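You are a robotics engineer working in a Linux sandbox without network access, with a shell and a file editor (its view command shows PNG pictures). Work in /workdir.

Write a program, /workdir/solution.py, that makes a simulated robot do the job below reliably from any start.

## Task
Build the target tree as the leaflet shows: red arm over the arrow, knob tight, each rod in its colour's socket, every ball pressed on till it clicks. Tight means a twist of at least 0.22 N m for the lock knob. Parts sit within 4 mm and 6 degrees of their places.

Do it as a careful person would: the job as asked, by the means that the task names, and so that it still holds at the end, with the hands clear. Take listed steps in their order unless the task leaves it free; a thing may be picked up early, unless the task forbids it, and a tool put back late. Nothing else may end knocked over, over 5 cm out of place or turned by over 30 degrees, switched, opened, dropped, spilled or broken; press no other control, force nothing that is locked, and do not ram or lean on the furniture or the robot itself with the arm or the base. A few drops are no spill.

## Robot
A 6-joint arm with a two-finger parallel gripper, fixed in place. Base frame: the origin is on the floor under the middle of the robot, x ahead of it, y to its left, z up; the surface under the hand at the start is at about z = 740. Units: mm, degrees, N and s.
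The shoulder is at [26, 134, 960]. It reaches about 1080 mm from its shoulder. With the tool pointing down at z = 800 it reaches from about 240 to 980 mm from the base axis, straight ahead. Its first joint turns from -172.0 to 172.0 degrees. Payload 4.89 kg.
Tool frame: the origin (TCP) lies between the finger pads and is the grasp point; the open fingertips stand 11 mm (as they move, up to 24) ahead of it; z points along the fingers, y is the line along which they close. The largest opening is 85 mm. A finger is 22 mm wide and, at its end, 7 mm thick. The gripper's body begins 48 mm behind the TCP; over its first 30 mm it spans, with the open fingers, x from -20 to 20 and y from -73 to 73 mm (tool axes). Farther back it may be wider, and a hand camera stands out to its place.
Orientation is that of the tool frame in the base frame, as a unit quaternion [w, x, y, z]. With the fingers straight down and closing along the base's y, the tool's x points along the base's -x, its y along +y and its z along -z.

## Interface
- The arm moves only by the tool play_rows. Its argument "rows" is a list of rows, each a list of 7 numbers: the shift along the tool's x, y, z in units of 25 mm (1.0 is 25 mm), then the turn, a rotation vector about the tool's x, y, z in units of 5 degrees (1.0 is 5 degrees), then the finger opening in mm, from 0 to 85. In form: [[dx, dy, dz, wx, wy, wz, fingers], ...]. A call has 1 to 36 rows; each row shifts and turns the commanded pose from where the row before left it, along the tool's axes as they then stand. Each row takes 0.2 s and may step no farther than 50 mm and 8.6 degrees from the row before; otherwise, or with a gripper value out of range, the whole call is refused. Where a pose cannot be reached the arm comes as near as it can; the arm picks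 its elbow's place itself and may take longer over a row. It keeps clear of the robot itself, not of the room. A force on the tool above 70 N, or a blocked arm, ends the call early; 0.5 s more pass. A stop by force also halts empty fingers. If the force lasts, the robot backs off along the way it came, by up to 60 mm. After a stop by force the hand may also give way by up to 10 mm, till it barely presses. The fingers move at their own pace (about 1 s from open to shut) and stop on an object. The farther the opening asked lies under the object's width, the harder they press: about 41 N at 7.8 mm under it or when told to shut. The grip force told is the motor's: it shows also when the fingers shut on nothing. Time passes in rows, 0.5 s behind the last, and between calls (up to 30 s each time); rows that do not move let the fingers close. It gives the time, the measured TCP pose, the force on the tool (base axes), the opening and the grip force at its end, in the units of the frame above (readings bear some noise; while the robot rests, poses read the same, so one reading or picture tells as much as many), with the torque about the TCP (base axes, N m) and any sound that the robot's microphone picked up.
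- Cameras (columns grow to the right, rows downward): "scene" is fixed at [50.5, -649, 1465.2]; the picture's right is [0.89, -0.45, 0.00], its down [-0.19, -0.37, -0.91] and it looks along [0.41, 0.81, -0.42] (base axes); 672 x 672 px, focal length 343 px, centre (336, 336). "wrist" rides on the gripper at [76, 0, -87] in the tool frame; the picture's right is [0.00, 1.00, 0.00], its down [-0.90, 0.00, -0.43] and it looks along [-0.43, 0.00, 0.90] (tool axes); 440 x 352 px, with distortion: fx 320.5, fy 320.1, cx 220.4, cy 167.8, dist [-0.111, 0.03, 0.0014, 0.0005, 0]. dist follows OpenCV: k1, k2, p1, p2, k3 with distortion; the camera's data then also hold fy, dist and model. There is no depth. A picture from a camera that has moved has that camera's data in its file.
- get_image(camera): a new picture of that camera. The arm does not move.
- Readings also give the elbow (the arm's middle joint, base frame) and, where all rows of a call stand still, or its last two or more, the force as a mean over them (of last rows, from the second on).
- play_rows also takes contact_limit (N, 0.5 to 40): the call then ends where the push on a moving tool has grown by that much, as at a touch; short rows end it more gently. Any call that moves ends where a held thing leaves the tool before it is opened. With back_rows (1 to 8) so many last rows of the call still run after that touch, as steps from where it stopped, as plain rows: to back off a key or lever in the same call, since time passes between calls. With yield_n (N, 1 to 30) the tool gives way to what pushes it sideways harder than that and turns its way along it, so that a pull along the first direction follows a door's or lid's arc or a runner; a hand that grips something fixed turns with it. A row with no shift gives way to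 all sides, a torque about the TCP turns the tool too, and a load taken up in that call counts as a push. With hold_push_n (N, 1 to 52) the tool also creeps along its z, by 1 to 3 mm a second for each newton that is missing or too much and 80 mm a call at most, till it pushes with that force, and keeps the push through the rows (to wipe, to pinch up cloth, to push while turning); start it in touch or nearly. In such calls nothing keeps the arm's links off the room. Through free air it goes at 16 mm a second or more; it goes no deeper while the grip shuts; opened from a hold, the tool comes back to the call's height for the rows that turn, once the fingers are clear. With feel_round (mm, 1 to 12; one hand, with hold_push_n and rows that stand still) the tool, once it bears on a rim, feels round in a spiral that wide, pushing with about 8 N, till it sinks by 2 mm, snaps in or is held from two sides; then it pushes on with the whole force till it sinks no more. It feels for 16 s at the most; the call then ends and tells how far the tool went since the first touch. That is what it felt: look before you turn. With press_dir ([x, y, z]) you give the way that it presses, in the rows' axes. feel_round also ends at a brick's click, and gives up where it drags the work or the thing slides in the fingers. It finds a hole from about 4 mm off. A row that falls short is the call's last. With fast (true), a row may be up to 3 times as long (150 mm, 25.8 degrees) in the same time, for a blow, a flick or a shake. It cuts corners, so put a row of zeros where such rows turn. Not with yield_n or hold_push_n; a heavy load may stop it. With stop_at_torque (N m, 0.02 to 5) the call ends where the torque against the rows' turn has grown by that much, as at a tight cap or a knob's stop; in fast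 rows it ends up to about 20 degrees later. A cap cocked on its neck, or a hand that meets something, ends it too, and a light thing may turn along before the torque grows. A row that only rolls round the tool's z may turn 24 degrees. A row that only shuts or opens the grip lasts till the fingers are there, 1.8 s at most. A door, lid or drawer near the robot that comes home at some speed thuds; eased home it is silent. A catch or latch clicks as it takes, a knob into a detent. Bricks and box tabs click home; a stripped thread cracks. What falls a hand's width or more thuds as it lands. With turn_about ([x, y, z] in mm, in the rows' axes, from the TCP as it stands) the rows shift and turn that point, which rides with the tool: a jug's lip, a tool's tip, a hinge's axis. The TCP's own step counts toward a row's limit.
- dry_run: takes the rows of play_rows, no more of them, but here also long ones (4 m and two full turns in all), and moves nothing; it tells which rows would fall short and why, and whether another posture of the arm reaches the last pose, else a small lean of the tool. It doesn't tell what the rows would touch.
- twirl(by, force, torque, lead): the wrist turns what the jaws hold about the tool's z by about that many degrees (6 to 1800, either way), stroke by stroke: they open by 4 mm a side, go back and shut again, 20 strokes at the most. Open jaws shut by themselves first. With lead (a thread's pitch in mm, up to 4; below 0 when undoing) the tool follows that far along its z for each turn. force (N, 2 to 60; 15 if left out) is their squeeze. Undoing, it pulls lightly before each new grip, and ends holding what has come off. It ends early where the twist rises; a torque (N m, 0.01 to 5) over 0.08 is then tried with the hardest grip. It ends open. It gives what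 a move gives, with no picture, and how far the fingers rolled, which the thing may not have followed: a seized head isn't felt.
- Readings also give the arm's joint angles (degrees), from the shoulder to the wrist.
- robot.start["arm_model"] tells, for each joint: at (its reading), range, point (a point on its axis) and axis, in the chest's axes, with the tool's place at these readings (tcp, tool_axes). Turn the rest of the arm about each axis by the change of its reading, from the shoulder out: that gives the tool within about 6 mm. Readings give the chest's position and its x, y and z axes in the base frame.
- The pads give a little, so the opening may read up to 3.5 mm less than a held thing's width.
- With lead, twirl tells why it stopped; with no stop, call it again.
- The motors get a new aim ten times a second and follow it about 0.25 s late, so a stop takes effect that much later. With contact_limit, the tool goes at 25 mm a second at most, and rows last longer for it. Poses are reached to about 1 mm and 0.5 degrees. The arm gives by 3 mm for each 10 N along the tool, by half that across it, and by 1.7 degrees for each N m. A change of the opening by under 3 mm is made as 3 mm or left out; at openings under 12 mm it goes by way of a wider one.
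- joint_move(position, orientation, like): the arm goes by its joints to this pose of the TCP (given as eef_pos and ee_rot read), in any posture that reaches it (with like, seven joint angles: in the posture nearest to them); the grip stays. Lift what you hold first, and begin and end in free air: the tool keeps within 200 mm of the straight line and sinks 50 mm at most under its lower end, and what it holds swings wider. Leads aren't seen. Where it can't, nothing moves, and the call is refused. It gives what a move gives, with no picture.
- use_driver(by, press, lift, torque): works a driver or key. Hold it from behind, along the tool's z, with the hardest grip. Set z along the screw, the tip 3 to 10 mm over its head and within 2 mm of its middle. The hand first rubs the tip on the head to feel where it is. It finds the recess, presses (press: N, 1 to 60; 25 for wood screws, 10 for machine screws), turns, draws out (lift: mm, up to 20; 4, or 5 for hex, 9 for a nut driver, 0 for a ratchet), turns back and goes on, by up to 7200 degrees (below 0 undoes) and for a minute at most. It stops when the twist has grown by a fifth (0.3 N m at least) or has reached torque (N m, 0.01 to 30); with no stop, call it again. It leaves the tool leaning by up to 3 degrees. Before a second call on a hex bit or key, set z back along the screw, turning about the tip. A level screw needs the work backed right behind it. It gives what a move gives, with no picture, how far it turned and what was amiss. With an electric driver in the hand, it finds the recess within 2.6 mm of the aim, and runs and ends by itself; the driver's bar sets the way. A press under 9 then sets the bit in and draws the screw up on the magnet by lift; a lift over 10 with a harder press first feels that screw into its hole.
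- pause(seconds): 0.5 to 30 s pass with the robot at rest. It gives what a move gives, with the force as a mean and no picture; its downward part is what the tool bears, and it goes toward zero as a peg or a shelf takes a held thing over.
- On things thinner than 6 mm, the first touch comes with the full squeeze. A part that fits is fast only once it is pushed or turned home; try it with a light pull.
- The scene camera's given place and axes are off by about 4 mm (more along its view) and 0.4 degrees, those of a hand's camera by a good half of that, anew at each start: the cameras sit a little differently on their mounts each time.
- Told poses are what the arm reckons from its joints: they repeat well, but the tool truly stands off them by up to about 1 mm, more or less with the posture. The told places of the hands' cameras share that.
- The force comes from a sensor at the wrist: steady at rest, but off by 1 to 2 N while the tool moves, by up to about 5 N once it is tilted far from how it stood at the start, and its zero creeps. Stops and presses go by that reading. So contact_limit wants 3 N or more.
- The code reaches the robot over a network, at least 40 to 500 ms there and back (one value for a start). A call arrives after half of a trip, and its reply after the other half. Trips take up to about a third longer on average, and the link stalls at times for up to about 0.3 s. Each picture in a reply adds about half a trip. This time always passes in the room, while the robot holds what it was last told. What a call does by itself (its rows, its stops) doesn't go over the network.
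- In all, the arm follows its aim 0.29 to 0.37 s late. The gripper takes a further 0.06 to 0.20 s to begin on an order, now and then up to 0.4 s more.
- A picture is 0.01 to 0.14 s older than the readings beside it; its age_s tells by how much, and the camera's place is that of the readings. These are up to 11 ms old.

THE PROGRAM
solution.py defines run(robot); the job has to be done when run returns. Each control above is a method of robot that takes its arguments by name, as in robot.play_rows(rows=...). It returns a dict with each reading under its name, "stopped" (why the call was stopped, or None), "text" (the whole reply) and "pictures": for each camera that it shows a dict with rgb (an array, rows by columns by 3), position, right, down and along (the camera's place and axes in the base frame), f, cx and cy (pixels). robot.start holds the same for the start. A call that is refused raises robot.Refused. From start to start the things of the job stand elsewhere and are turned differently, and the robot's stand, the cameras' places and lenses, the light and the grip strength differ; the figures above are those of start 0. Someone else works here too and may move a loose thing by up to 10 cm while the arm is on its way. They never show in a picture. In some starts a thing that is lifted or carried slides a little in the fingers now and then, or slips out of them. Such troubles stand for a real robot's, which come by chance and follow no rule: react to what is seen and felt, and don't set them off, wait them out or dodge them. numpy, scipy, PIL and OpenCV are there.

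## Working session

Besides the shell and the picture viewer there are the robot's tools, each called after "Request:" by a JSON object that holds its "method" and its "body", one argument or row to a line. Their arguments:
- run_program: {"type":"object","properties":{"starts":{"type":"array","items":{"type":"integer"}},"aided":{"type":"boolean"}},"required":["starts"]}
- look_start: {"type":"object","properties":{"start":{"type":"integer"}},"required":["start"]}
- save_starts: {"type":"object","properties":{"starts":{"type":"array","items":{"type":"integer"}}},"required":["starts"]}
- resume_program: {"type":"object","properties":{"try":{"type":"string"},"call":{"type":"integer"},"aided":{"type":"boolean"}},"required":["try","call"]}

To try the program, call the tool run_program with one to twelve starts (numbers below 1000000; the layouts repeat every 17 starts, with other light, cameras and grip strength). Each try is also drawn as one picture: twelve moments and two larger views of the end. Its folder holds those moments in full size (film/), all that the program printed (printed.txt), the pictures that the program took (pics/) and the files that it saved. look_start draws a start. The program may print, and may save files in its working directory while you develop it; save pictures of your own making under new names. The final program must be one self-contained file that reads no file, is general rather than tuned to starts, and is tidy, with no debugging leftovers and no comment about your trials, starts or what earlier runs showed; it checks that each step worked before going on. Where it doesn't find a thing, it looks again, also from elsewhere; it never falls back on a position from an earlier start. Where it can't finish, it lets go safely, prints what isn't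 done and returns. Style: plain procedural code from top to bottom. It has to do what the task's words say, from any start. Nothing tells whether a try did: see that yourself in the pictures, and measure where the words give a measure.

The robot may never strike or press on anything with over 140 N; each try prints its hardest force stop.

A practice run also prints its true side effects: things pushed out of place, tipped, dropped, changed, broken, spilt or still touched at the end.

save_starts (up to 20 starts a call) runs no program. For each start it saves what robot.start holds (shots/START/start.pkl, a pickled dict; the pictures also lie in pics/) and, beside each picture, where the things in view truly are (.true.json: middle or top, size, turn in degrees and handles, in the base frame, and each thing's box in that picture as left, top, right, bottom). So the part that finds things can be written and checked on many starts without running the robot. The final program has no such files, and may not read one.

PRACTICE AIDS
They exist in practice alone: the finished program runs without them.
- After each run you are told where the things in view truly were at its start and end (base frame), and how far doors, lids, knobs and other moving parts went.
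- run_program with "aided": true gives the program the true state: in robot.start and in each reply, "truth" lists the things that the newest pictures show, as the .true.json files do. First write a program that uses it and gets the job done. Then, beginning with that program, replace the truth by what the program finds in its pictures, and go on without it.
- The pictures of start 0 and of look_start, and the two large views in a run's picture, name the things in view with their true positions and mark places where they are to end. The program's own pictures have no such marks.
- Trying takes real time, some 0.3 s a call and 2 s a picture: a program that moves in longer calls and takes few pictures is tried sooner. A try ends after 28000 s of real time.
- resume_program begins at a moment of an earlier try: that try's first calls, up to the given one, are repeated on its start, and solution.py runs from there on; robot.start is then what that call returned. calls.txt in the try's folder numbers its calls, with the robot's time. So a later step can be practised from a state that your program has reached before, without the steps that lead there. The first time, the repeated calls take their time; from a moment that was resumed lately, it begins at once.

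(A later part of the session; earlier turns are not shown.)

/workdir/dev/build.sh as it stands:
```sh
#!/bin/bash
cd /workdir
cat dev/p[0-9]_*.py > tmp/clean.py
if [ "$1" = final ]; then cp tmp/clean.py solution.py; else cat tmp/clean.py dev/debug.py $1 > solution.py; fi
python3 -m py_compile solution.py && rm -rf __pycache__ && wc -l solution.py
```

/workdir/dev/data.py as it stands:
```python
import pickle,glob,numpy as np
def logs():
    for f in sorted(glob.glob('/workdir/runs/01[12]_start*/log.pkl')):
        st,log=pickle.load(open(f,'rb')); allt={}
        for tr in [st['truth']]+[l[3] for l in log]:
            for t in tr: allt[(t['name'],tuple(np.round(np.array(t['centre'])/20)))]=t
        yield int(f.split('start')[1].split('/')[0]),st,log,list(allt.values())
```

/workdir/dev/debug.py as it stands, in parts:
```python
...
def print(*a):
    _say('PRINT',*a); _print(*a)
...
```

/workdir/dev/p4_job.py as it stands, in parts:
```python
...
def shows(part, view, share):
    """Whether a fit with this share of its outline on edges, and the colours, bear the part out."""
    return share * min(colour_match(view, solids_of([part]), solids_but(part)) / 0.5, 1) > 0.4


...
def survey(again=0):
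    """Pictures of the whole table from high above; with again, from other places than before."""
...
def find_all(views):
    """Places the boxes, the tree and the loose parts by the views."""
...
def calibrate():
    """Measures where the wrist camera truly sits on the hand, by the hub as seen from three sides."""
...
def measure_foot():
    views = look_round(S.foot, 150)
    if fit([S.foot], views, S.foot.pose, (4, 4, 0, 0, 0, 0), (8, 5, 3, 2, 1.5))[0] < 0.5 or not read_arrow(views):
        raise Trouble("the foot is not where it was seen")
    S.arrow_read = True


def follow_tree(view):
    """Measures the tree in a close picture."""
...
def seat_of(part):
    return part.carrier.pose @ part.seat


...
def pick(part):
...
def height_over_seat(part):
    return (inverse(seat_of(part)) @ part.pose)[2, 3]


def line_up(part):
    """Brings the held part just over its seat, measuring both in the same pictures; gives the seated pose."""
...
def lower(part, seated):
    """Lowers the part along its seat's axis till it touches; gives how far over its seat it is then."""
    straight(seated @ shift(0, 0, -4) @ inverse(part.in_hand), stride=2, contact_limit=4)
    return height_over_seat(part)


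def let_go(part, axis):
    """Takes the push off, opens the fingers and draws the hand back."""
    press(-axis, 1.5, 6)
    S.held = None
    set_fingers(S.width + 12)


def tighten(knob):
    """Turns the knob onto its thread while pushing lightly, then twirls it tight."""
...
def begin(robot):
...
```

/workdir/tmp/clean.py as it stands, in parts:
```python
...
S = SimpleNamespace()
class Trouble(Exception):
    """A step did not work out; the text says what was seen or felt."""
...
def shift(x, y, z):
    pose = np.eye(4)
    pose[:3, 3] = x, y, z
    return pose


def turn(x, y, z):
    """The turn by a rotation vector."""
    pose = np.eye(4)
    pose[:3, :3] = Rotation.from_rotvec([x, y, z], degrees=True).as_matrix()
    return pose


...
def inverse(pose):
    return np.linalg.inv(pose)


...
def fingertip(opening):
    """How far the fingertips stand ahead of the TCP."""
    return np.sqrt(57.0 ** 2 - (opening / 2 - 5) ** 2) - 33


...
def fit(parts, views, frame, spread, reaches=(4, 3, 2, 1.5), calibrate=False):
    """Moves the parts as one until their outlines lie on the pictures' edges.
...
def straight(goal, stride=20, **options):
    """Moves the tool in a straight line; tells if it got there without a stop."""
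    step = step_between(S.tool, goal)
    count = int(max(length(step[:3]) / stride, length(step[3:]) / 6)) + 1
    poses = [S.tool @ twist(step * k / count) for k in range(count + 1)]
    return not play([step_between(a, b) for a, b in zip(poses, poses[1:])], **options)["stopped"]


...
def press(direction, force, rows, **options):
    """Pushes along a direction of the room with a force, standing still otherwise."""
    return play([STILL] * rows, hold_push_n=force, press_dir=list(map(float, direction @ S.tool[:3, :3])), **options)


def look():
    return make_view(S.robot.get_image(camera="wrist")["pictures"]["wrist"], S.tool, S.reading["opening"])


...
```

```bash
cd /workdir; cat dev/p4_job.py; cat dev/debug.py
```

```text
# ---------------------------------------------------------------- looking

def tree():
    return [part for part in S.parts if part.built]


def shows(part, view, share):
    """Whether a fit with this share of its outline on edges, and the colours, bear the part out."""
    return share * min(colour_match(view, solids_of([part]), solids_but(part)) / 0.5, 1) > 0.4


def from_above(position, roll):
    """The hand pointing down at a position, drawn in as far as it must be to get there."""
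    tool = pose_at(position[None], -UP[None], [roll])[0]
    while not posture(tool[None]).stretch[0] < 790:
        tool = lifted(tool, 0, 10)
    return tool


def survey(again=0):
    """Pictures of the whole table from high above; with again, from other places than before."""
    S.opening = S.opening if S.held else 85.0
    width, depth = S.table_size
    columns = np.linspace(-1, 1, 4 + again % 2) * (width / 2 - 200)
    views = []
    for y, xs in ((60 + 40 * (again % 3), columns), (290 - 30 * (again % 3), columns[::-1])):
        for x in xs:
            tool = from_above(apply(S.table, np.array([[x, y - depth / 2, SURVEY_HEIGHT]]))[0], 0)
            tool[:3, :3] = (S.table @ turn(0, 0, (0, 30, -30)[again % 3] - 90) @ turn(180, 0, 0))[:3, :3]
            travel(tool)
            views.append(look())
    return views


def find_all(views):
    """Places the boxes, the tree and the loose parts by the views."""
    find_boxes(views)
    loose = [part for part in S.parts if not part.built and part is not S.held]
    for part in loose:
        part.pose = None
    find_tree(views)
    for part in sorted(loose, key=lambda part: part.kind == "ball"):
        find_part(part, views)


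def find_tree(views):
    """Finds the foot with all that is built on it."""
    parts = tree()
    if len(parts) == 1:
        S.arrow_read = False
        find_part(S.foot, views)
        return
    relative = [inverse(S.hub.pose) @ part.pose for part in parts]
    whole = new_part("tree", placed(solids_of(parts), shift(0, 0, HUB_SEAT) @ inverse(S.hub.pose)),
                     [(colour, point + HUB_SEAT * UP) for colour, point in S.hub.marks], [])
    known = S.hub.pose
    for part in parts:
        part.pose = None
    hub = whole.pose @ shift(0, 0, HUB_SEAT) if find_part(whole, views) else known
    for part, pose in zip(parts, relative):
        part.pose = hub @ pose


def look_round(part, height):
    """Close pictures of a part from three sides."""
    views = []
    for roll in (-75, 0, 75):
        for extra in range(0, 240, 30):
            tool = from_above(part.pose[:3, 3] + (height + extra + 20 * (roll != 0)) * UP, roll)
            if clearance(tool[None], hand_spheres(S.opening), solids_but(S.held))[0] > 8:
                break
        travel(tool)
        views.append(look())
    return views


def calibrate():
    """Measures where the wrist camera truly sits on the hand, by the hub as seen from three sides."""
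    before = S.hand_eye
    views = look_round(S.hub, 100)
    if fit([S.hub], views, S.hub.pose, (5, 5, 0, 0, 0, 5), (12, 8, 6, 4, 3, 2, 1.5, 1.5), calibrate=True)[0] < 0.7:
        S.hand_eye = before
        raise Trouble("the hub is not where it was seen")
    S.calibrated = True


def measure_foot():
    views = look_round(S.foot, 150)
    if fit([S.foot], views, S.foot.pose, (4, 4, 0, 0, 0, 0), (8, 5, 3, 2, 1.5))[0] < 0.5 or not read_arrow(views):
        raise Trouble("the foot is not where it was seen")
    S.arrow_read = True


def follow_tree(view):
    """Measures the tree in a close picture."""
    parts, level = tree(), shift(0, 0, S.table[2, 3] - S.foot.pose[2, 3])
    for part in parts:
        part.pose = level @ part.pose
    if fit(parts, [view], S.foot.pose, (2, 2, 0.3, 0, 0, 1.5 * S.hub.built), (7, 5, 3, 2, 1.5))[0] < 0.4:
        raise Trouble("the tree is not where it was")


def follow_held(view):
    """Measures how the held part sits in the fingers."""
    part = S.held
    part.pose = S.tool @ part.as_gripped
    pads = S.tool @ shift(0, 0, fingertip(S.width) - part.bite)
    share = fit([part], [view], pads, (0.5, 0.5, 0.5, 0.3, 1, 1), (7, 5, 3, 2, 1.5))[0]
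    part.in_hand = inverse(S.tool) @ part.pose
    return share


# ---------------------------------------------------------------- picking up

def spin_costs(pose, hold, away, opening, solids):
    """How awkward each spin of a hold about a part's axis is, going in and out along a direction."""
    tools = pose @ SPINS @ hold
    gaps = np.min([clearance(shift(*away * back) @ tools, hand_spheres(opening), solids) + back / 30
                   for back in (0, 15, 35, 60, HOVER)], axis=0)
    arm = posture(tools)
    costs = np.maximum(10 - gaps, 0) ** 2 / 8 + (arm.roll / 100) ** 2 + np.maximum(arm.stretch - 770, 0) / 10
    return np.where(gaps > 1, costs, np.inf)


def seat_of(part):
    return part.carrier.pose @ part.seat


def seat_costs(part, hold):
    seat = seat_of(part)
    costs = spin_costs(seat, hold, seat[:3, 2], part.widths[-1] + 12, solids_but(part))
    if part is S.knob:      # leave the last joint room for the first turn
        costs += np.maximum(posture(seat @ SPINS @ hold).roll + 110, 0) / 10
    return costs


def plan_grasp(part):
    """The tool's pose in the part's frame that suits both picking it up and mounting it."""
    options = [(abs(lean) / 4 + 2 * rank, height, lean) for rank, height in enumerate(part.grips)
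               for lean in (0, -10, 10, -20, 20, -30, 30, -40, 40)]
    best, grasp = np.inf, None
    for cost, height, lean in sorted(options):
        if cost >= best:
            break
        hold = shift(0, 0, height) @ turn(180, 0, 0) @ turn(0, lean, 0) @ shift(0, 0, part.bite - fingertip(part.widths[-1]))
        costs = cost + spin_costs(part.pose, hold, UP, part.widths[-1] + 16, solids_but())
        if costs.min() < best:
            costs += seat_costs(part, hold) if part is S.hub else seat_costs(part, hold).min()
        if costs.min() < best:
            best, grasp = costs.min(), SPINS[costs.argmin()] @ hold
    if grasp is None:
        raise Trouble(f"the {part.name} cannot be gripped where it is")
    return grasp


def pick(part):
    grasp = plan_grasp(part)
    S.opening = part.widths[-1] + 16.0
    travel(shift(0, 0, HOVER) @ part.pose @ grasp)
    views = []
    for reaches in ((8, 5, 3, 2, 1.5), (5, 3, 2, 1.5)):
        views.append(look())
        share = fit([part], views, shift(*part.pose[:3, 3]), (3, 3, 0, 0, 0, 3), reaches)[0]
        if not shows(part, views[-1], share):
            raise Trouble(f"the {part.name} is not where it was seen")
        if len(views) == 1:
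            straight(shift(0, 0, HOVER - 8) @ part.pose @ grasp)
        if not straight(part.pose @ grasp, contact_limit=8):
            raise Trouble(f"the hand touched something on its way to the {part.name}")
    S.width = set_fingers(0)
    if not part.widths[0] - 3.5 < S.width < part.widths[-1] + 1.5:
        set_fingers(part.widths[-1] + 16)
        raise Trouble(f"the fingers did not get the {part.name} properly")
    S.held, part.in_hand = part, inverse(S.tool) @ part.pose
    part.as_gripped = shift(0, -(part.in_hand @ (0, 0, part.grips[0], 1))[1], 0) @ part.in_hand
    follow_held(look())
    straight(shift(0, 0, 40) @ S.tool, stride=10)


# ---------------------------------------------------------------- mounting

def height_over_seat(part):
    return (inverse(seat_of(part)) @ part.pose)[2, 3]


def line_up(part):
    """Brings the held part just over its seat, measuring both in the same pictures; gives the seated pose."""
    spin = np.eye(4)
    if part is not S.hub:
        costs = seat_costs(part, inverse(part.in_hand))
        if costs.min() == np.inf:
            raise Trouble(f"there is no room to mount the {part.name} as it is held")
        spin = SPINS[costs.argmin()]

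    def hover(gap):
        return seat_of(part) @ spin @ shift(0, 0, part.depth + gap) @ inverse(part.in_hand)

    travel(hover(35))
    for count in range(5):
        view = look()
        follow_held(view)
        follow_tree(view)
        if part.carrier is not S.foot and part.carrier.kind == "rod":
            fit([part.carrier], [view], part.carrier.pose @ shift(0, 0, 10), (0, 0, 0, 0.5, 0.5, 0))
        if count and length(step_between(S.tool, hover(6))[:2]) < 0.8:
            break
        if not straight(hover(6), contact_limit=8):
            raise Trouble(f"the {part.name} touched something on its way to its seat")
    return seat_of(part) @ spin


def lower(part, seated):
    """Lowers the part along its seat's axis till it touches; gives how far over its seat it is then."""
    straight(seated @ shift(0, 0, -4) @ inverse(part.in_hand), stride=2, contact_limit=4)
    return height_over_seat(part)


def let_go(part, axis):
    """Takes the push off, opens the fingers and draws the hand back."""
    press(-axis, 1.5, 6)
    S.held = None
    set_fingers(S.width + 12)


def tighten(knob):
    """Turns the knob onto its thread while pushing lightly, then twirls it tight."""
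    room = min(160 - posture(S.tool[None]).roll[0], 280)
    play([(0, 0, 0, 0, 0, 8)] * int(room / 8), hold_push_n=6, turn_about=list(map(float, knob.in_hand[:3, 3])))
    let_go(knob, UP)
    straight(shift(*(S.foot.pose - S.tool)[:2, 3], 0) @ S.tool)
    for _ in range(4):
        reply = note(S.robot.twirl(by=1440, force=15, lead=1.25, torque=0.3))
        if reply["stopped"]:
            break
    S.opening = reply["opening"]
    if "twist" not in (reply["stopped"] or ""):
        raise Trouble("the knob did not get tight")


def mount(part):
    seated = line_up(part)
    axis = seated[:3, 2]
    if lower(part, seated) > part.depth - (2 if part.kind == "knob" else 3.5):
        press(-axis, 8, 4, feel_round=4)
    if part.kind == "knob":
        if height_over_seat(part) > part.depth - 1.5:
            raise Trouble("the knob did not find the post")
        tighten(part)
    elif part.kind == "ball":
        if not any("snap" in press(-axis, force, 8)["text"] for force in (12, 18, 26)):
            raise Trouble(f"the {part.name} did not click")
        let_go(part, axis)
    else:
        press(-axis, 8, 6)
        if height_over_seat(part) > 3:
            raise Trouble(f"the {part.name} did not go home")
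        let_go(part, axis)
    part.pose, part.built = seated, True
    if part.kind == "rod":
        part.pose = seat_of(part) @ shift(0, 0, 10) @ turn(0, 1, 0) @ shift(0, 0, -10)
    straight(shift(*axis * 60) @ S.tool, stride=12)
    view = look()
    follow_tree(view)
    spread = {"hub": (0.3, 0.3, 0.3, 0, 0, 3), "rod": (0, 0, 0, 0.5, 0.5, 0)}.get(part.kind, STILL)
    share = fit([part], [view], part.pose @ shift(0, 0, 10), spread)[0]
    if not shows(part, view, share):
        print(f"the {part.name} is not seen in its place")


# ---------------------------------------------------------------- the job

def begin(robot):
    vars(S).clear()
    S.robot, S.held, S.gain, S.hand_eye, S.calibrated, S.arrow_read = robot, None, None, np.eye(4), False, False
    S.opening = 85.0
    note(robot.start)
    S.shoulder = np.add(robot.start["chest position"], robot.start["arm_model"]["point"][0])
    new_parts()
    find_table(robot.start["pictures"]["scene"])
    S.boxes = room_boxes()
    straight(shift(0, 0, max(TABLE_HEIGHT + SURVEY_HEIGHT - S.tool[2, 3], 0)) @ S.tool, stride=40)


def run(robot):
    begin(robot)
    views = survey()
    find_all(views)
    calibrate()
    find_all(views)
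    measure_foot()
    for part in S.parts[1:]:
        pick(part)
        mount(part)
    straight(shift(0, 0, 100) @ S.tool)


# ======== development wrapper
import pickle as _pickle, sys as _sys, time as _time, traceback as _tb
np.set_printoptions(suppress=True, linewidth=200, precision=1)
_LOG=[]; _D=SimpleNamespace(truth=None,n=0,out=[],hook=None)
def _say(*a):
    _D.out.append(' '.join(map(str,a)))
_print=print
def print(*a):
    _say('PRINT',*a); _print(*a)
class _Robot:
    def __init__(s,r): s.r=r; s.start=r.start; s.Refused=r.Refused
    def __getattr__(s,name):
        def f(**k):
            r=getattr(s.r,name)(**k); _D.n+=1
            _LOG.append((name,k,r))
            if name=='get_image': _D.truth=r.get('truth')
            else:
                keys=('clock','eef_pos','ee_rot','ft_force','wrist_torque','opening','grip_force','joint angles','elbow','joints allow','chest')
                ex=' | '.join(l for l in r['text'].split('\n') if not l.startswith(keys)).replace('the force on the tool changed by as much as was asked; the commanded pose now lies on the row\'s line, as far along as the tool got','CONTACT')
                h=''
                if S.held and S.held.carrier.pose is not None:
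                    t=shift(*r['eef_pos']); t[:3,:3]=Rotation.from_quat(np.roll(r['ee_rot'],-1)).as_matrix(); h=(inverse(seat_of(S.held))@t@S.held.in_hand)[:3,3]
                    h='seat%s'%h if length(h)<80 else ''
                _say('  #%d'%_D.n,_sys._getframe(2).f_code.co_name,len(k.get('rows',[])),{a:b for a,b in k.items() if a not in('rows','press_dir','turn_about')} or '','t',r['clock'],r['eef_pos'],'F',r['ft_force'],'o',r['opening'],h,ex[:260])
            return r
        return f
def _true(part):
    if not _D.truth or part.pose is None or part.name=='tree': return ''
    key={'foot':'tree foot','hub':'hub','lock knob':'knob','large ball':'large'}.get(part.name) or ('target ball' if 'ball' in part.name else part.name.replace(' ',' target '))
    L={'foot':87,'hub':33,'lock knob':48,'large ball':41}.get(part.name) or (32 if 'ball' in part.name else ROD_LENGTHS[COLOUR_NAMES.index(part.name.split()[0])])
    c=apply(part.pose,np.array([[4.2*(part.name=='hub'),0,L/2]]))[0]
    ts=[t for t in _D.truth if key in t['name']]
    if not ts: return ''
    t=min(ts,key=lambda t:length(c-t['centre']))
    s='err%s tilt %.1f/%s'%(c-t['centre'],np.degrees(np.arccos(np.clip(part.pose[2,2],-1,1))),t['tilt'])
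    if part.name in('foot','hub'): s+=' yaw %.1f'%((heading(part.pose[:3,0])-t['yaw']+270)%360-180)
    return s
_fit=fit
def fit(parts,views,frame,*a,**k):
    p0=parts[0].pose; r=_fit(parts,views,frame,*a,**k); who=_sys._getframe(1).f_code.co_name
    if who not in('candidates','find_part'):
        d=step_between(frame,parts[0].pose@inverse(p0)@frame); p=parts[-1] if len(parts)==1 else parts[1]
        _say('    fit #%d'%_D.n,who,p.name,'%.2f/%d'%r,d,_true(p))
        if _D.hook: _D.hook(who,parts,views[-1])
    return r
def _wrap(name,after=None):
    f=globals()[name]
    def g(*a,**k):
        t=_time.time(); _say(name.upper(),getattr(a[0],'name','') if a else '')
        r=f(*a,**k)
        if after: _say('   ',name,'%.1fs'%(_time.time()-t),after(r,*a))
        return r
    globals()[name]=g
_wrap('find_all',lambda r,*a:[(p.name[-9:],None if p.pose is None else p.pose[:3,3].round().tolist(),*(() if p.pose is None or p.pose[2,2]>0.8 else ('lying',))) for p in S.parts]+[len(S.boxes)])
_wrap('calibrate',lambda r,*a:step_between(np.eye(4),S.hand_eye).round(2).tolist())
_wrap('plan_grasp',lambda r,p:('lean %.0f'%np.degrees(np.arccos(np.clip(-r[2,2],-1,1))),r[:3,3],'roll %.0f'%posture((p.pose@r)[None]).roll[0]))
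for _n in ('pick','mount','survey'): _wrap(_n)
_run=run
def run(robot):
    t=_time.time()
    try: _run(_Robot(robot))
    except Exception: _say(_tb.format_exc()); _print(_tb.format_exc()[-500:])
    _print('built',sum(p.built for p in S.parts)-1,'of 13; sim %.0f s, real %.0f s, calls %d'%(S.reading['clock'],_time.time()-t,_D.n))
    open('debug.txt','w').write('\n'.join(_D.out))
    for name,k,r in _LOG:
        for p in r.get('pictures',{}).values(): p['rgb']=cv2.imencode('.png',p['rgb'])[1]
    _pickle.dump((robot.start,_LOG),open('log.pkl','wb'))
```

View /workdir/start0/pics/000_scene.png

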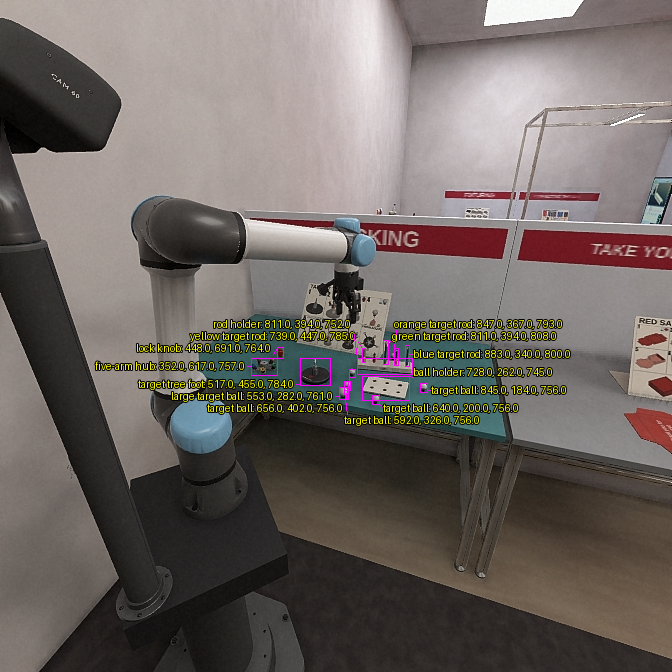

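```bash
cd /workdir; ls runs/013_start17 runs/013_start17/film | head -40; cat dev/lib.py dev/replay.py dev/hist.py; grep -n -A32 'MOUNT blue rod' runs/013_start17/debug.txt | cut -c1-260
```

```text
runs/013_start17:
calls.txt
debug.txt
film
film.png
log.pkl
pics
printed.txt
solution.py
states.pkl

runs/013_start17/film:
00_0s.png
01_20s.png
02_55s.png
03_79s.png
04_99s.png
05_123s.png
06_305s.png
07_361s.png
08_445s.png
09_523s.png
10_612s.png
11_682s.png
import sys,pickle,glob,json,time,numpy as np
sys.path.insert(0,'/workdir/dev')
from PIL import Image
np.set_printoptions(suppress=True,linewidth=200,precision=2)
for f in sorted(glob.glob('/workdir/dev/p[0-9]_*.py')): exec(compile(open(f).read(),f,'exec'))
from data import logs
PAL=np.array([[255,0,0],[0,0,255],[255,255,0],[0,200,0],[255,128,0],[0,110,110],[200,200,200],[0,0,0]],np.uint8)
def tool_of(r):
    w,x,y,z=r['ee_rot']; T=np.eye(4); T[:3,:3]=Rotation.from_quat([x,y,z,w]).as_matrix(); T[:3,3]=r['eef_pos']; return T
def show(v): return np.clip(v.rgb*140,0,255).astype(np.uint8)
def grid(ims,cols,out='/workdir/tmp/m.png'):
    ims=list(ims)
    while len(ims)%cols: ims.append(np.zeros_like(ims[0]))
    Image.fromarray(np.vstack([np.hstack(ims[i:i+cols]) for i in range(0,len(ims),cols)])).save(out)
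def loadpic(f):
    c=json.load(open(f.replace('.png','.json'))); c['rgb']=np.array(Image.open(f).convert('RGB')); return c
def mk(name,model,pose): return SimpleNamespace(name=name,model=model,pose=pose)
def truth_parts(tr):
    P=[];B=[box(shift(500,300,720),(4000,4000,40))]
    for t in tr:
        n=t['name']; x,y,z=t['centre']; z0=t['foot_top_z'][0]; a=t['yaw']-90
        if 'foot' in n: P.append(mk('foot',foot_model(),shift(x,y,z0)@turn(0,0,a)))
        elif 'hub' in n: P.append(mk('hub',hub_model(),shift(x,y,z0)@turn(0,0,a)@shift(-4.6,0,0)))
        elif 'knob' in n: P.append(mk('knob',knob_model(),shift(x,y,z0)))
        elif 'target rod' in n: P.append(mk(n.split()[0]+' rod',rod_model(COLOUR_NAMES.index(n.split()[0])),shift(x,y,z0)))
        elif 'large' in n: P.append(mk('large ball',ball_model(17,7.5),shift(x,y,z0)))
        elif 'target ball' in n: P.append(mk('ball',ball_model(12.5,6.5),shift(x,y,z0)))
        elif 'holder' in n: B.append(box(shift(x,y,z)@turn(0,0,t['yaw']),t['size']))
    return P,B
def overlay(v,parts,sc=3,size=None,reach=2):
    others=solids_of([p for p in S.parts if p.pose is not None and all(p is not q for q in parts)])
    e=match_edges(v,solids_of(parts),others,reach)
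    im=cv2.resize(show(v),None,fx=sc,fy=sc,interpolation=cv2.INTER_CUBIC)
    c=np.array([220,176.])
    if e:
        uv=project(v,e.points); c=(uv.min(0)+uv.max(0))/2
        for (u,w),o,m in zip((uv+0.5)*sc-0.5,e.offset,e.merit):
            cv2.circle(im,(int(round(u)),int(round(w))),1,(255,255,255) if m>0.1 and abs(o)<0.8 else (255,0,255),-1)
    if size: im=cv2.getRectSubPix(im,(size,size),tuple(map(float,c*sc)))
    return im
_logs={}
def runlog(run):
    if run not in _logs: _logs.clear(); _logs[run]=pickle.load(open(run+'/log.pkl','rb'))[1]
    return _logs[run]
def states(run):
    import os
    if not os.path.exists(run+'/states.pkl'): os.system(f'OMP_NUM_THREADS=1 python3 /workdir/dev/replay.py {run} >/dev/null')
    return pickle.load(open(run+'/states.pkl','rb'))
def view_at(run,n):
    log=runlog(run); p=dict(log[n-1][2]['pictures']['wrist']); p['rgb']=cv2.imdecode(p['rgb'],1)
    r=[l[2] for l in log[:n] if l[0]!='get_image'][-1]; v=make_view(p,tool_of(r),r['opening']); v.truth=log[n-1][2].get('truth'); return v
def restore(run,s):
    new_parts(); S.boxes,S.hand_eye,S.gain,S.tool,S.table,S.table_size,S.width=s['boxes'],s['he'],s['gain'],s['tool'],s['table'],s['size'],s['width']; S.shoulder=np.array([60,0,960.])
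    for p,q,b in zip(S.parts,s['poses'],s['built']): p.pose,p.built=q,b
    S.held=S.parts[s['held'][0]] if s['held'] else None
    return view_at(run,s['n']),[S.parts[i] for i in s['parts']]
def label(im,t): cv2.putText(im,t,(3,14),0,0.45,(255,255,0)); return im
# python3 dev/replay.py RUN who[,who] [from to] [cols]: replays the run's own solution.py; pickles the state at each matching fit
import sys,pickle,copy,os,numpy as np,cv2
run_dir=os.path.abspath(sys.argv[1]); st,log=pickle.load(open(run_dir+'/log.pkl','rb'))
class End(BaseException): pass
class Fake:
    start=st; Refused=RuntimeError; i=0
    def __getattr__(s,name):
        def f(**k):
            if Fake.i>=len(log): raise End
            n,_,r=log[Fake.i]; Fake.i+=1; assert n==name,(Fake.i,n,name)
            r=dict(r); r['pictures']={c:{**p,'rgb':cv2.imdecode(p['rgb'],1)} for c,p in r.get('pictures',{}).items()}
            return r
        return f
G={'__name__':'sol'}; exec(compile(open(run_dir+'/solution.py').read(),'sol','exec'),G)
S=G['S']; states=[]; inner=G['_fit']
def spy(parts,views,frame,*a,**k):
    who=sys._getframe(2).f_code.co_name
    if who in('candidates','find_part'): return inner(parts,views,frame,*a,**k)
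    before=[p.pose for p in parts]; r=inner(parts,views,frame,*a,**k); idx=lambda p:[i for i,q in enumerate(S.parts) if q is p]
    states.append(dict(n=Fake.i,who=who,parts=sum(map(idx,parts),[]),before=before,poses=[p.pose for p in S.parts],built=[p.built for p in S.parts],held=idx(S.held),boxes=S.boxes,he=S.hand_eye,gain=S.gain,tool=S.tool,opening=S.reading['opening'],table=S.table,size=S.table_size,r=r,frame=frame,width=getattr(S,'width',0)))
    return r
G['_fit']=spy
try: G['_run'](G['_Robot'](Fake()))
except End: pass
except Exception as e: print('ended by',repr(e))
pickle.dump(states,open(run_dir+'/states.pkl','wb'))
import sys,pickle,numpy as np
# history of true poses: python3 dev/hist.py RUN name
st,log=pickle.load(open(sys.argv[1]+'/log.pkl','rb')); last={}
for i,(n,k,r) in enumerate(log):
    if n!='get_image': continue
    for t in r.get('truth',[]):
        if any(a in t['name'] for a in sys.argv[2].split(',')):
            v=(t['centre'],t['yaw'],t['tilt'])
            if last.get(t['name'])!=v: print('#%d'%(i+1),t['name'],*v)
            last[t['name']]=v
147:MOUNT blue rod
148-  #121 travel 13  t 373.6 [525.1, 352.8, 911.5] F [0.4, -1.0, 1.6] o 7.9 seat[ 0.  -0.3 55.5] 
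149-    fit #122 follow_held blue rod 0.36/61 [-0.2  0.5 -0.2 -0.   0.2 -0. ] err[ 0.7 -0.1 -0.2] tilt 27.9/28
150-    fit #122 follow_tree hub 0.80/546 [-0.6 -0.5 -0.1 -0.   0.   0.2] err[ 0.7  0.  -0.7] tilt 0.0/0 yaw -0.2
151-  #123 straight 2 {'contact_limit': 8} t 375.9 [524.6, 367.1, 885.6] F [0.3, -1.0, 1.5] o 7.9 seat[ 0.1  0.2 26.7] 
152-    fit #124 follow_held blue rod 0.68/63 [-0.   0.5 -0.   0.   0.3 -0. ] err[-0.   0.1 -0.3] tilt 27.8/28
153-    fit #124 follow_tree hub 0.78/473 [-0.  -0.1 -0.1 -0.   0.   0.1] err[ 0.6  0.1 -0.7] tilt 0.0/0 yaw -0.1
154-  #125 straight 16 {'contact_limit': 4} t 378.3 [524.5, 371.5, 878.0] F [-0.1, -0.5, 1.2] o 7.9 seat[-0.2 -0.1 17.8] stopped in row 8: CONTACT
155-  #126 press 4 {'hold_push_n': 8, 'feel_round': 4} t 397.1 [520.6, 382.6, 862.5] F [0.3, -7.2, 6.3] o 7.9 seat[-2.5 -2.7 -1.3] mean force: [0.26, -4.74, 7.38] | the tool went since the first touch: [-3.1, 3.2, 0.2]
156-  #127 press 6 {'hold_push_n': 8} t 399.0 [520.6, 382.5, 862.5] F [0.6, -6.5, 3.9] o 7.9 seat[-2.5 -2.7 -1.2] mean force: [0.53, -6.59, 5.23]
157-  #128 press 6 {'hold_push_n': 1.5} t 401.0 [520.5, 382.3, 862.6] F [2.0, -3.0, -0.7] o 7.9 seat[-2.5 -2.9 -1. ] mean force: [1.26, -3.6, 0.33]
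158-  #129 set_fingers 1  t 402.2 [520.8, 383.6, 863.8] F [0.0, -0.6, 1.6] o 19.7  mean force: [0.52, -1.08, 1.24]
159-  #130 straight 6  t 404.1 [522.2, 356.0, 916.1] F [0.2, 0.0, 0.8] o 19.7  
160-    fit #131 follow_tree hub 0.81/618 [ 0.4 -2.5  0.1  0.  -0.  -1.6] err[ 0.2 -0.6 -0.5] tilt 0.0/0 yaw 0.2
161-    fit #131 mount blue rod 0.67/98 [ 0.   0.   0.  -0.3 -0.   0. ] err[ 0.1 -0.   0.1] tilt 29.0/29
162-PICK orange rod
163-PLAN_GRASP orange rod
164-    plan_grasp 0.1s ('lean 0', array([-0., -0., 59.]), 'roll 4')
165-  #132 travel 10  t 407.5 [847.3, 363.9, 889.1] F [-1.0, -0.2, 0.3] o 29.5  
166-    fit #133 pick orange rod 0.72/118 [ 0.2  1.9  0.  -0.   0.   0. ] err[ 0.4 -0.6 -0. ] tilt 0.0/0
167-  #134 straight 1  t 408.7 [847.4, 366.5, 879.8] F [-0.8, -0.3, 0.4] o 29.5  
168-  #135 straight 4 {'contact_limit': 8} t 412.6 [847.6, 366.6, 803.3] F [-0.7, -0.3, 0.2] o 29.5  
169-    fit #136 pick orange rod 0.69/235 [ 0.3  0.4  0.  -0.  -0.   0. ] err[ 0.7 -0.3  0. ] tilt 0.0/0
170-  #137 straight 1 {'contact_limit': 8} t 413.8 [847.6, 366.7, 803.3] F [-0.4, -0.1, 0.3] o 29.5  
171-  #138 set_fingers 1  t 415.3 [847.6, 366.7, 803.3] F [-0.6, 0.2, 0.5] o 13.9  mean force: [-0.74, -0.15, 0.45]
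172-    fit #139 follow_held orange rod 0.56/95 [ 0.   0.6 -0.1  0.3  0.1 -0. ] err[ 0.5 -0.6  0.1] tilt 0.3/1
173-  #140 straight 4  t 417.1 [847.3, 366.7, 843.2] F [-0.4, -0.1, -0.3] o 13.9  
174-MOUNT orange rod
175-  #141 travel 20  t 422.3 [457.1, 528.4, 897.2] F [-1.5, -0.4, -1.5] o 13.9 seat[ 0.1  0.8 54.4] 
176-    fit #142 follow_held orange rod 0.66/123 [ 0.1  0.1 -0.   0.7  0.3 -0. ] err[ 1.  -0.2 -0. ] tilt 28.6/28
177-    fit #142 follow_tree hub 0.75/571 [-0.2  0.7  0.1  0.  -0.  -0.3] err[ 0.7 -1.2 -0.5] tilt 0.0/0 yaw -0.1
178-  #143 straight 2 {'contact_limit': 8} t 424.5 [466.7, 518.2, 872.6] F [-1.0, -0.1, -1.3] o 13.9 seat[-0.4 -0.2 26.4] 
179-    fit #144 follow_held orange rod 0.59/128 [ 0.4  0.3  0.2  0.6  0.4 -0. ] err[ 0.3 -0.5  0.1] tilt 28.0/28
```

```bash
cd /workdir; python3 dev/hist.py runs/013_start17 foot | head -40; grep -n -A22 'MOUNT lock knob' runs/013_start17/debug.txt | cut -c1-330; grep -A14 'MOUNT ball for the red' runs/013_start17/debug.txt | cut -c1-250
```

```text
#3 target tree foot [517.0, 455.0, 784.0] -67.0 0
#131 target tree foot [516.0, 457.0, 784.0] -69.0 0
#170 target tree foot [515.0, 457.0, 784.0] -70.0 0
63:MOUNT lock knob
64-  #58 travel 16  t 111.3 [517.6, 454.0, 896.5] F [-0.4, -0.5, -0.5] o 27.6 seat[ 0.7 -0.3 45.8] 
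65-    fit #59 follow_held lock knob 0.50/92 [-0.4  0.1 -0.3  0.1  0.8 -0. ] err[-0.2 -0.5  0.7] tilt 0.3/1
66-    fit #59 follow_tree hub 0.86/387 [-0.1 -0.1 -0.   0.  -0.   0. ] err[ 0.9 -0.  -0.6] tilt 0.0/0 yaw -0.3
67-  #60 straight 2 {'contact_limit': 8} t 113.8 [518.9, 454.3, 866.5] F [-0.7, -0.2, 0.2] o 27.6 seat[-0.3 -0.  15.7] 
68-    fit #61 follow_held lock knob 0.52/94 [-0.4  0.4 -0.3  0.   1.  -0. ] err[-0.1 -0.5 -0.3] tilt 0.3/1
69-    fit #61 follow_tree hub 0.87/324 [ 0.1  0.1  0.   0.  -0.  -0. ] err[ 0.8 -0.1 -0.5] tilt 0.0/0 yaw -0.3
70-  #62 straight 10 {'contact_limit': 4} t 115.9 [518.2, 454.1, 858.5] F [-1.1, -0.8, 0.2] o 27.6 seat[ 0.5 -0.   7.7] stopped in row 6: CONTACT
71-  #63 tighten 33 {'hold_push_n': 6} t 123.3 [517.8, 454.9, 857.1] F [-2.2, -1.2, 3.9] o 27.6 seat[-0.3 -0.2  6.3] 
72-  #64 press 6 {'hold_push_n': 1.5} t 125.3 [517.9, 454.9, 857.1] F [-1.3, -0.3, 2.8] o 27.6 seat[-0.4 -0.2  6.3] mean force: [-1.55, -0.6, 2.19]
73-  #65 set_fingers 1  t 126.6 [517.9, 454.9, 856.0] F [-0.5, -0.3, 0.3] o 40.1  mean force: [-0.8, -0.29, 0.81]
74-  #66 straight 1  t 127.6 [517.8, 454.9, 856.0] F [-0.5, -0.1, 0.0] o 40.1  
75-  #67 mount 0 {'by': 1440, 'force': 15, 'lead': 1.25, 'torque': 0.3} t 195.1 [517.5, 454.3, 854.0] F [-0.6, -0.9, 0.0] o 41.3  mean force: [-0.57, -0.9, -0.2] | fingers rolled: 900.0 | strokes: 6
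76-  #68 mount 0 {'by': 1440, 'force': 15, 'lead': 1.25, 'torque': 0.3} t 262.3 [517.7, 454.3, 853.0] F [-0.7, -0.6, 0.0] o 41.3  mean force: [-0.74, -0.38, -0.17] | fingers rolled: 900.0 | strokes: 6
77-  #69 mount 0 {'by': 1440, 'force': 15, 'lead': 1.25, 'torque': 0.3} t 287.9 [517.5, 454.4, 853.4] F [-0.6, -0.2, -0.6] o 41.5  mean force: [-0.67, -0.09, -0.38] | fingers rolled: 102.0 | strokes: 3 | stopped: the twist at the wrist rose to the torque asked for
78-  #70 straight 5  t 289.7 [517.4, 454.3, 913.5] F [-0.6, 0.2, -0.6] o 41.5  
79-    fit #71 follow_tree hub 0.77/572 [ 0.1 -0.1  0.1  0.  -0.  -0. ] err[ 0.7 -0.1 -0.5] tilt 0.0/0 yaw -0.3
80-    fit #71 mount lock knob 0.68/113 [-0. -0.  0.  0. -0.  0.] err[ 0.5 -0.5  0.1] tilt 0.0/0
81-PICK large ball
82-PLAN_GRASP large ball
83-    plan_grasp 0.1s ('lean 0', array([ 0. , -0. , 33.7]), 'roll -4')
84-  #72 travel 9  t 292.7 [553.8, 279.9, 858.4] F [-0.4, -0.2, 0.0] o 50.4  
85-    fit #73 pick large ball 1.00/64 [-0.2  1.6  0.  -0.  -0.  -0. ] err[ 0.2 -1.1 -0.5] tilt 0.0/0
MOUNT ball for the red rod
  #199 travel 14  t 520.4 [417.7, 421.0, 916.4] F [0.0, -0.6, -0.4] o 24.5 seat[-0.4 -0.5 43.6] 
    fit #200 follow_held ball for the red rod 0.43/54 [-0.   0.2  0.   0.  -0.2  0. ] err[ 0.7 -0.4  0. ] tilt 28.3/28
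    fit #200 follow_tree hub 0.59/631 [-0.1  0.3  0.3 -0.  -0.  -0.1] err[ 0.6 -0.8 -0.3] tilt 0.0/0 yaw -0.1
    fit #200 line_up red rod 0.62/66 [-0.   0.   0.  -0.1 -0.2  0. ] err[ 0.  -0.4 -0.2] tilt 28.1/28
  #201 straight 2 {'contact_limit': 8} t 522.7 [431.8, 424.7, 889.9] F [-0.3, -0.8, -0.1] o 24.5 seat[-0.   0.3 13.2] 
    fit #202 follow_held ball for the red rod 0.51/55 [ 0.1 -0.  -0.  -0.  -0.1  0. ] err[ 0.8 -0.8 -0.5] tilt 27.9/28
    fit #202 follow_tree hub 0.56/440 [-0.4  0.   0.1  0.  -0.  -0.1] err[ 1.  -0.7 -0.5] tilt 0.0/0 yaw -0.2
    fit #202 line_up red rod 0.71/55 [-0.   0.   0.  -0.2 -0.2 -0. ] err[ 0.4 -0.3 -0.4] tilt 27.9/28
  #203 straight 9 {'contact_limit': 4} t 525.5 [437.8, 427.7, 879.9] F [-1.4, -1.0, 0.4] o 24.5 seat[-0.7 -0.4  1.6] stopped in row 9: CONTACT
  #204 press 8 {'hold_push_n': 12} t 527.9 [438.0, 427.7, 879.6] F [-5.7, -2.7, 9.0] o 24.5 seat[-0.8 -0.3  1.2] mean force: [-5.64, -2.44, 8.53]
  #205 press 8 {'hold_push_n': 18} t 530.2 [438.4, 428.6, 878.9] F [-7.3, -3.7, 14.1] o 24.5 seat[-1.1 -1.1  0.3] mean force: [-8.27, -3.52, 13.8] | heard: snap
  #206 press 6 {'hold_push_n': 1.5} t 532.3 [438.3, 428.4, 878.9] F [-0.5, -0.7, 2.1] o 24.5 seat[-0.9 -1.   0.4] mean force: [-1.86, -0.9, 3.95]
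  #207 set_fingers 1  t 533.7 [438.5, 427.8, 878.0] F [-0.4, -1.0, -0.3] o 36.7  mean force: [-0.49, -0.88, 0.15]
  #208 straight 5  t 535.5 [412.3, 418.0, 930.5] F [0.0, -1.0, -0.8] o 36.7  
```

```bash
cd /workdir; cp -r dev /workdir/tmp/dev_ctx2; python3 - <<'E'
import re
s=open('dev/p4_job.py').read()
s=s.replace('''    part.pose = S.tool @ part.as_gripped
    pads = S.tool @ shift(0, 0, fingertip(S.width) - part.bite)
    share = fit([part], [view], pads, (0.5, 0.5, 0.5, 0.3, 1, 1), (7, 5, 3, 2, 1.5))[0]
    part.in_hand = inverse(S.tool) @ part.pose
    return share
''','''    pads = S.tool @ shift(0, 0, fingertip(S.width) - part.bite)
    part.pose = S.tool @ part.as_gripped
    share = fit([part], [view], pads, (0.5, 0.5, 0.5, 0.3, 1, 1), (7, 5, 3, 2, 1.5))[0]
    unmoved, part.pose = part.pose, S.tool @ part.as_gripped
    slid = fit([part], [view], pads, (3, 0.5, 3, 0.3, 5, 1), (14, 10, 7, 5, 3, 2, 1.5))[0]
    if slid > share + 0.15:
        part.as_gripped = inverse(S.tool) @ part.pose
    else:
        part.pose = unmoved
    part.in_hand = inverse(S.tool) @ part.pose
''')
a=s.index('def mount(part):'); b=s.index('# ---------------------------------------------------------------- the job')
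s=s[:a]+'''def engage(part):
    """Sets the held part on its post or stud, or into its socket; gives the seated pose and whether it clicked."""
    for attempt in range(3):
        seated = line_up(part)
        axis, rim = seated[:3, 2], part.depth - {"knob": 1.5, "ball": 3.5}.get(part.kind, 6)
        if lower(part, seated) > rim:
            press(-axis, 6, 6)
        if height_over_seat(part) > rim and attempt:
            press(-axis, 8, 4, feel_round=3)
        if height_over_seat(part) <= rim:
            return seated
        print(f"the {part.name} stood on the rim")
        straight(shift(*axis * 15) @ S.tool, stride=5)
    raise Trouble(f"the {part.name} did not find its seat")


def mount(part):
    seated = engage(part)
    axis = seated[:3, 2]
    if part.kind == "knob":
        tighten(part)
    elif part.kind == "ball":
        if not any("snap" in press(-axis, force, 8)["text"] for force in (12, 18, 26)):
            raise Trouble(f"the {part.name} did not click")
        let_go(part, axis)
    else:
        press(-axis, 8, 6)
        if height_over_seat(part) > 3:
            raise Trouble(f"the {part.name} did not go home")
        let_go(part, axis)
    part.pose, part.built = seated, True
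    if part.kind == "rod":
        part.pose = seat_of(part) @ shift(0, 0, 10) @ turn(0, 1, 0) @ shift(0, 0, -10)
    straight(shift(*axis * 60) @ S.tool, stride=12)
    view = look()
    follow_tree(view)
    spread = {"hub": (0.3, 0.3, 0.3, 0, 0, 3), "rod": (0, 0, 0, 0.5, 0.5, 0)}.get(part.kind, (0.5, 0.5, 0.5, 0, 0, 0))
    share = fit([part], [view], part.pose @ shift(0, 0, 10), spread)[0]
    if not shows(part, view, share):
        print(f"the {part.name} is not seen in its place")


'''+s[b:]
a=s.index('def run(robot):')
s=s[:a]+'''def take_stock(part, again):
    """Looks the table over, and measures what is needed before parts can be handled."""
    views = survey(again)
    find_all(views)
    for needed in (S.hub, S.foot, part):
        if needed.pose is None:
            raise Trouble(f"the {needed.name} is not to be seen")
    if not S.calibrated:
        calibrate()
        find_all(views)
    if not S.hub.built:
        measure_foot()


def back_off():
    """Draws the hand back from whatever it is at."""
    straight(shift(0, 0, 30) @ S.tool @ shift(0, 0, -20), stride=8, contact_limit=15)


def build(part):
    for attempt in range(4):
        try:
            if attempt or not S.calibrated:
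                take_stock(part, attempt)
            if not S.held:
                pick(part)
            mount(part)
            return
        except (Trouble, S.robot.Refused) as trouble:
            print(trouble)
            back_off()
    raise Trouble(f"the {part.name} could not be mounted")


def run(robot):
    begin(robot)
    for part in S.parts[1:]:
        build(part)
    straight(shift(0, 0, 100) @ S.tool)
'''
open('dev/p4_job.py','w').write(s)
E
dev/build.sh
```

```text
1192 solution.py
```

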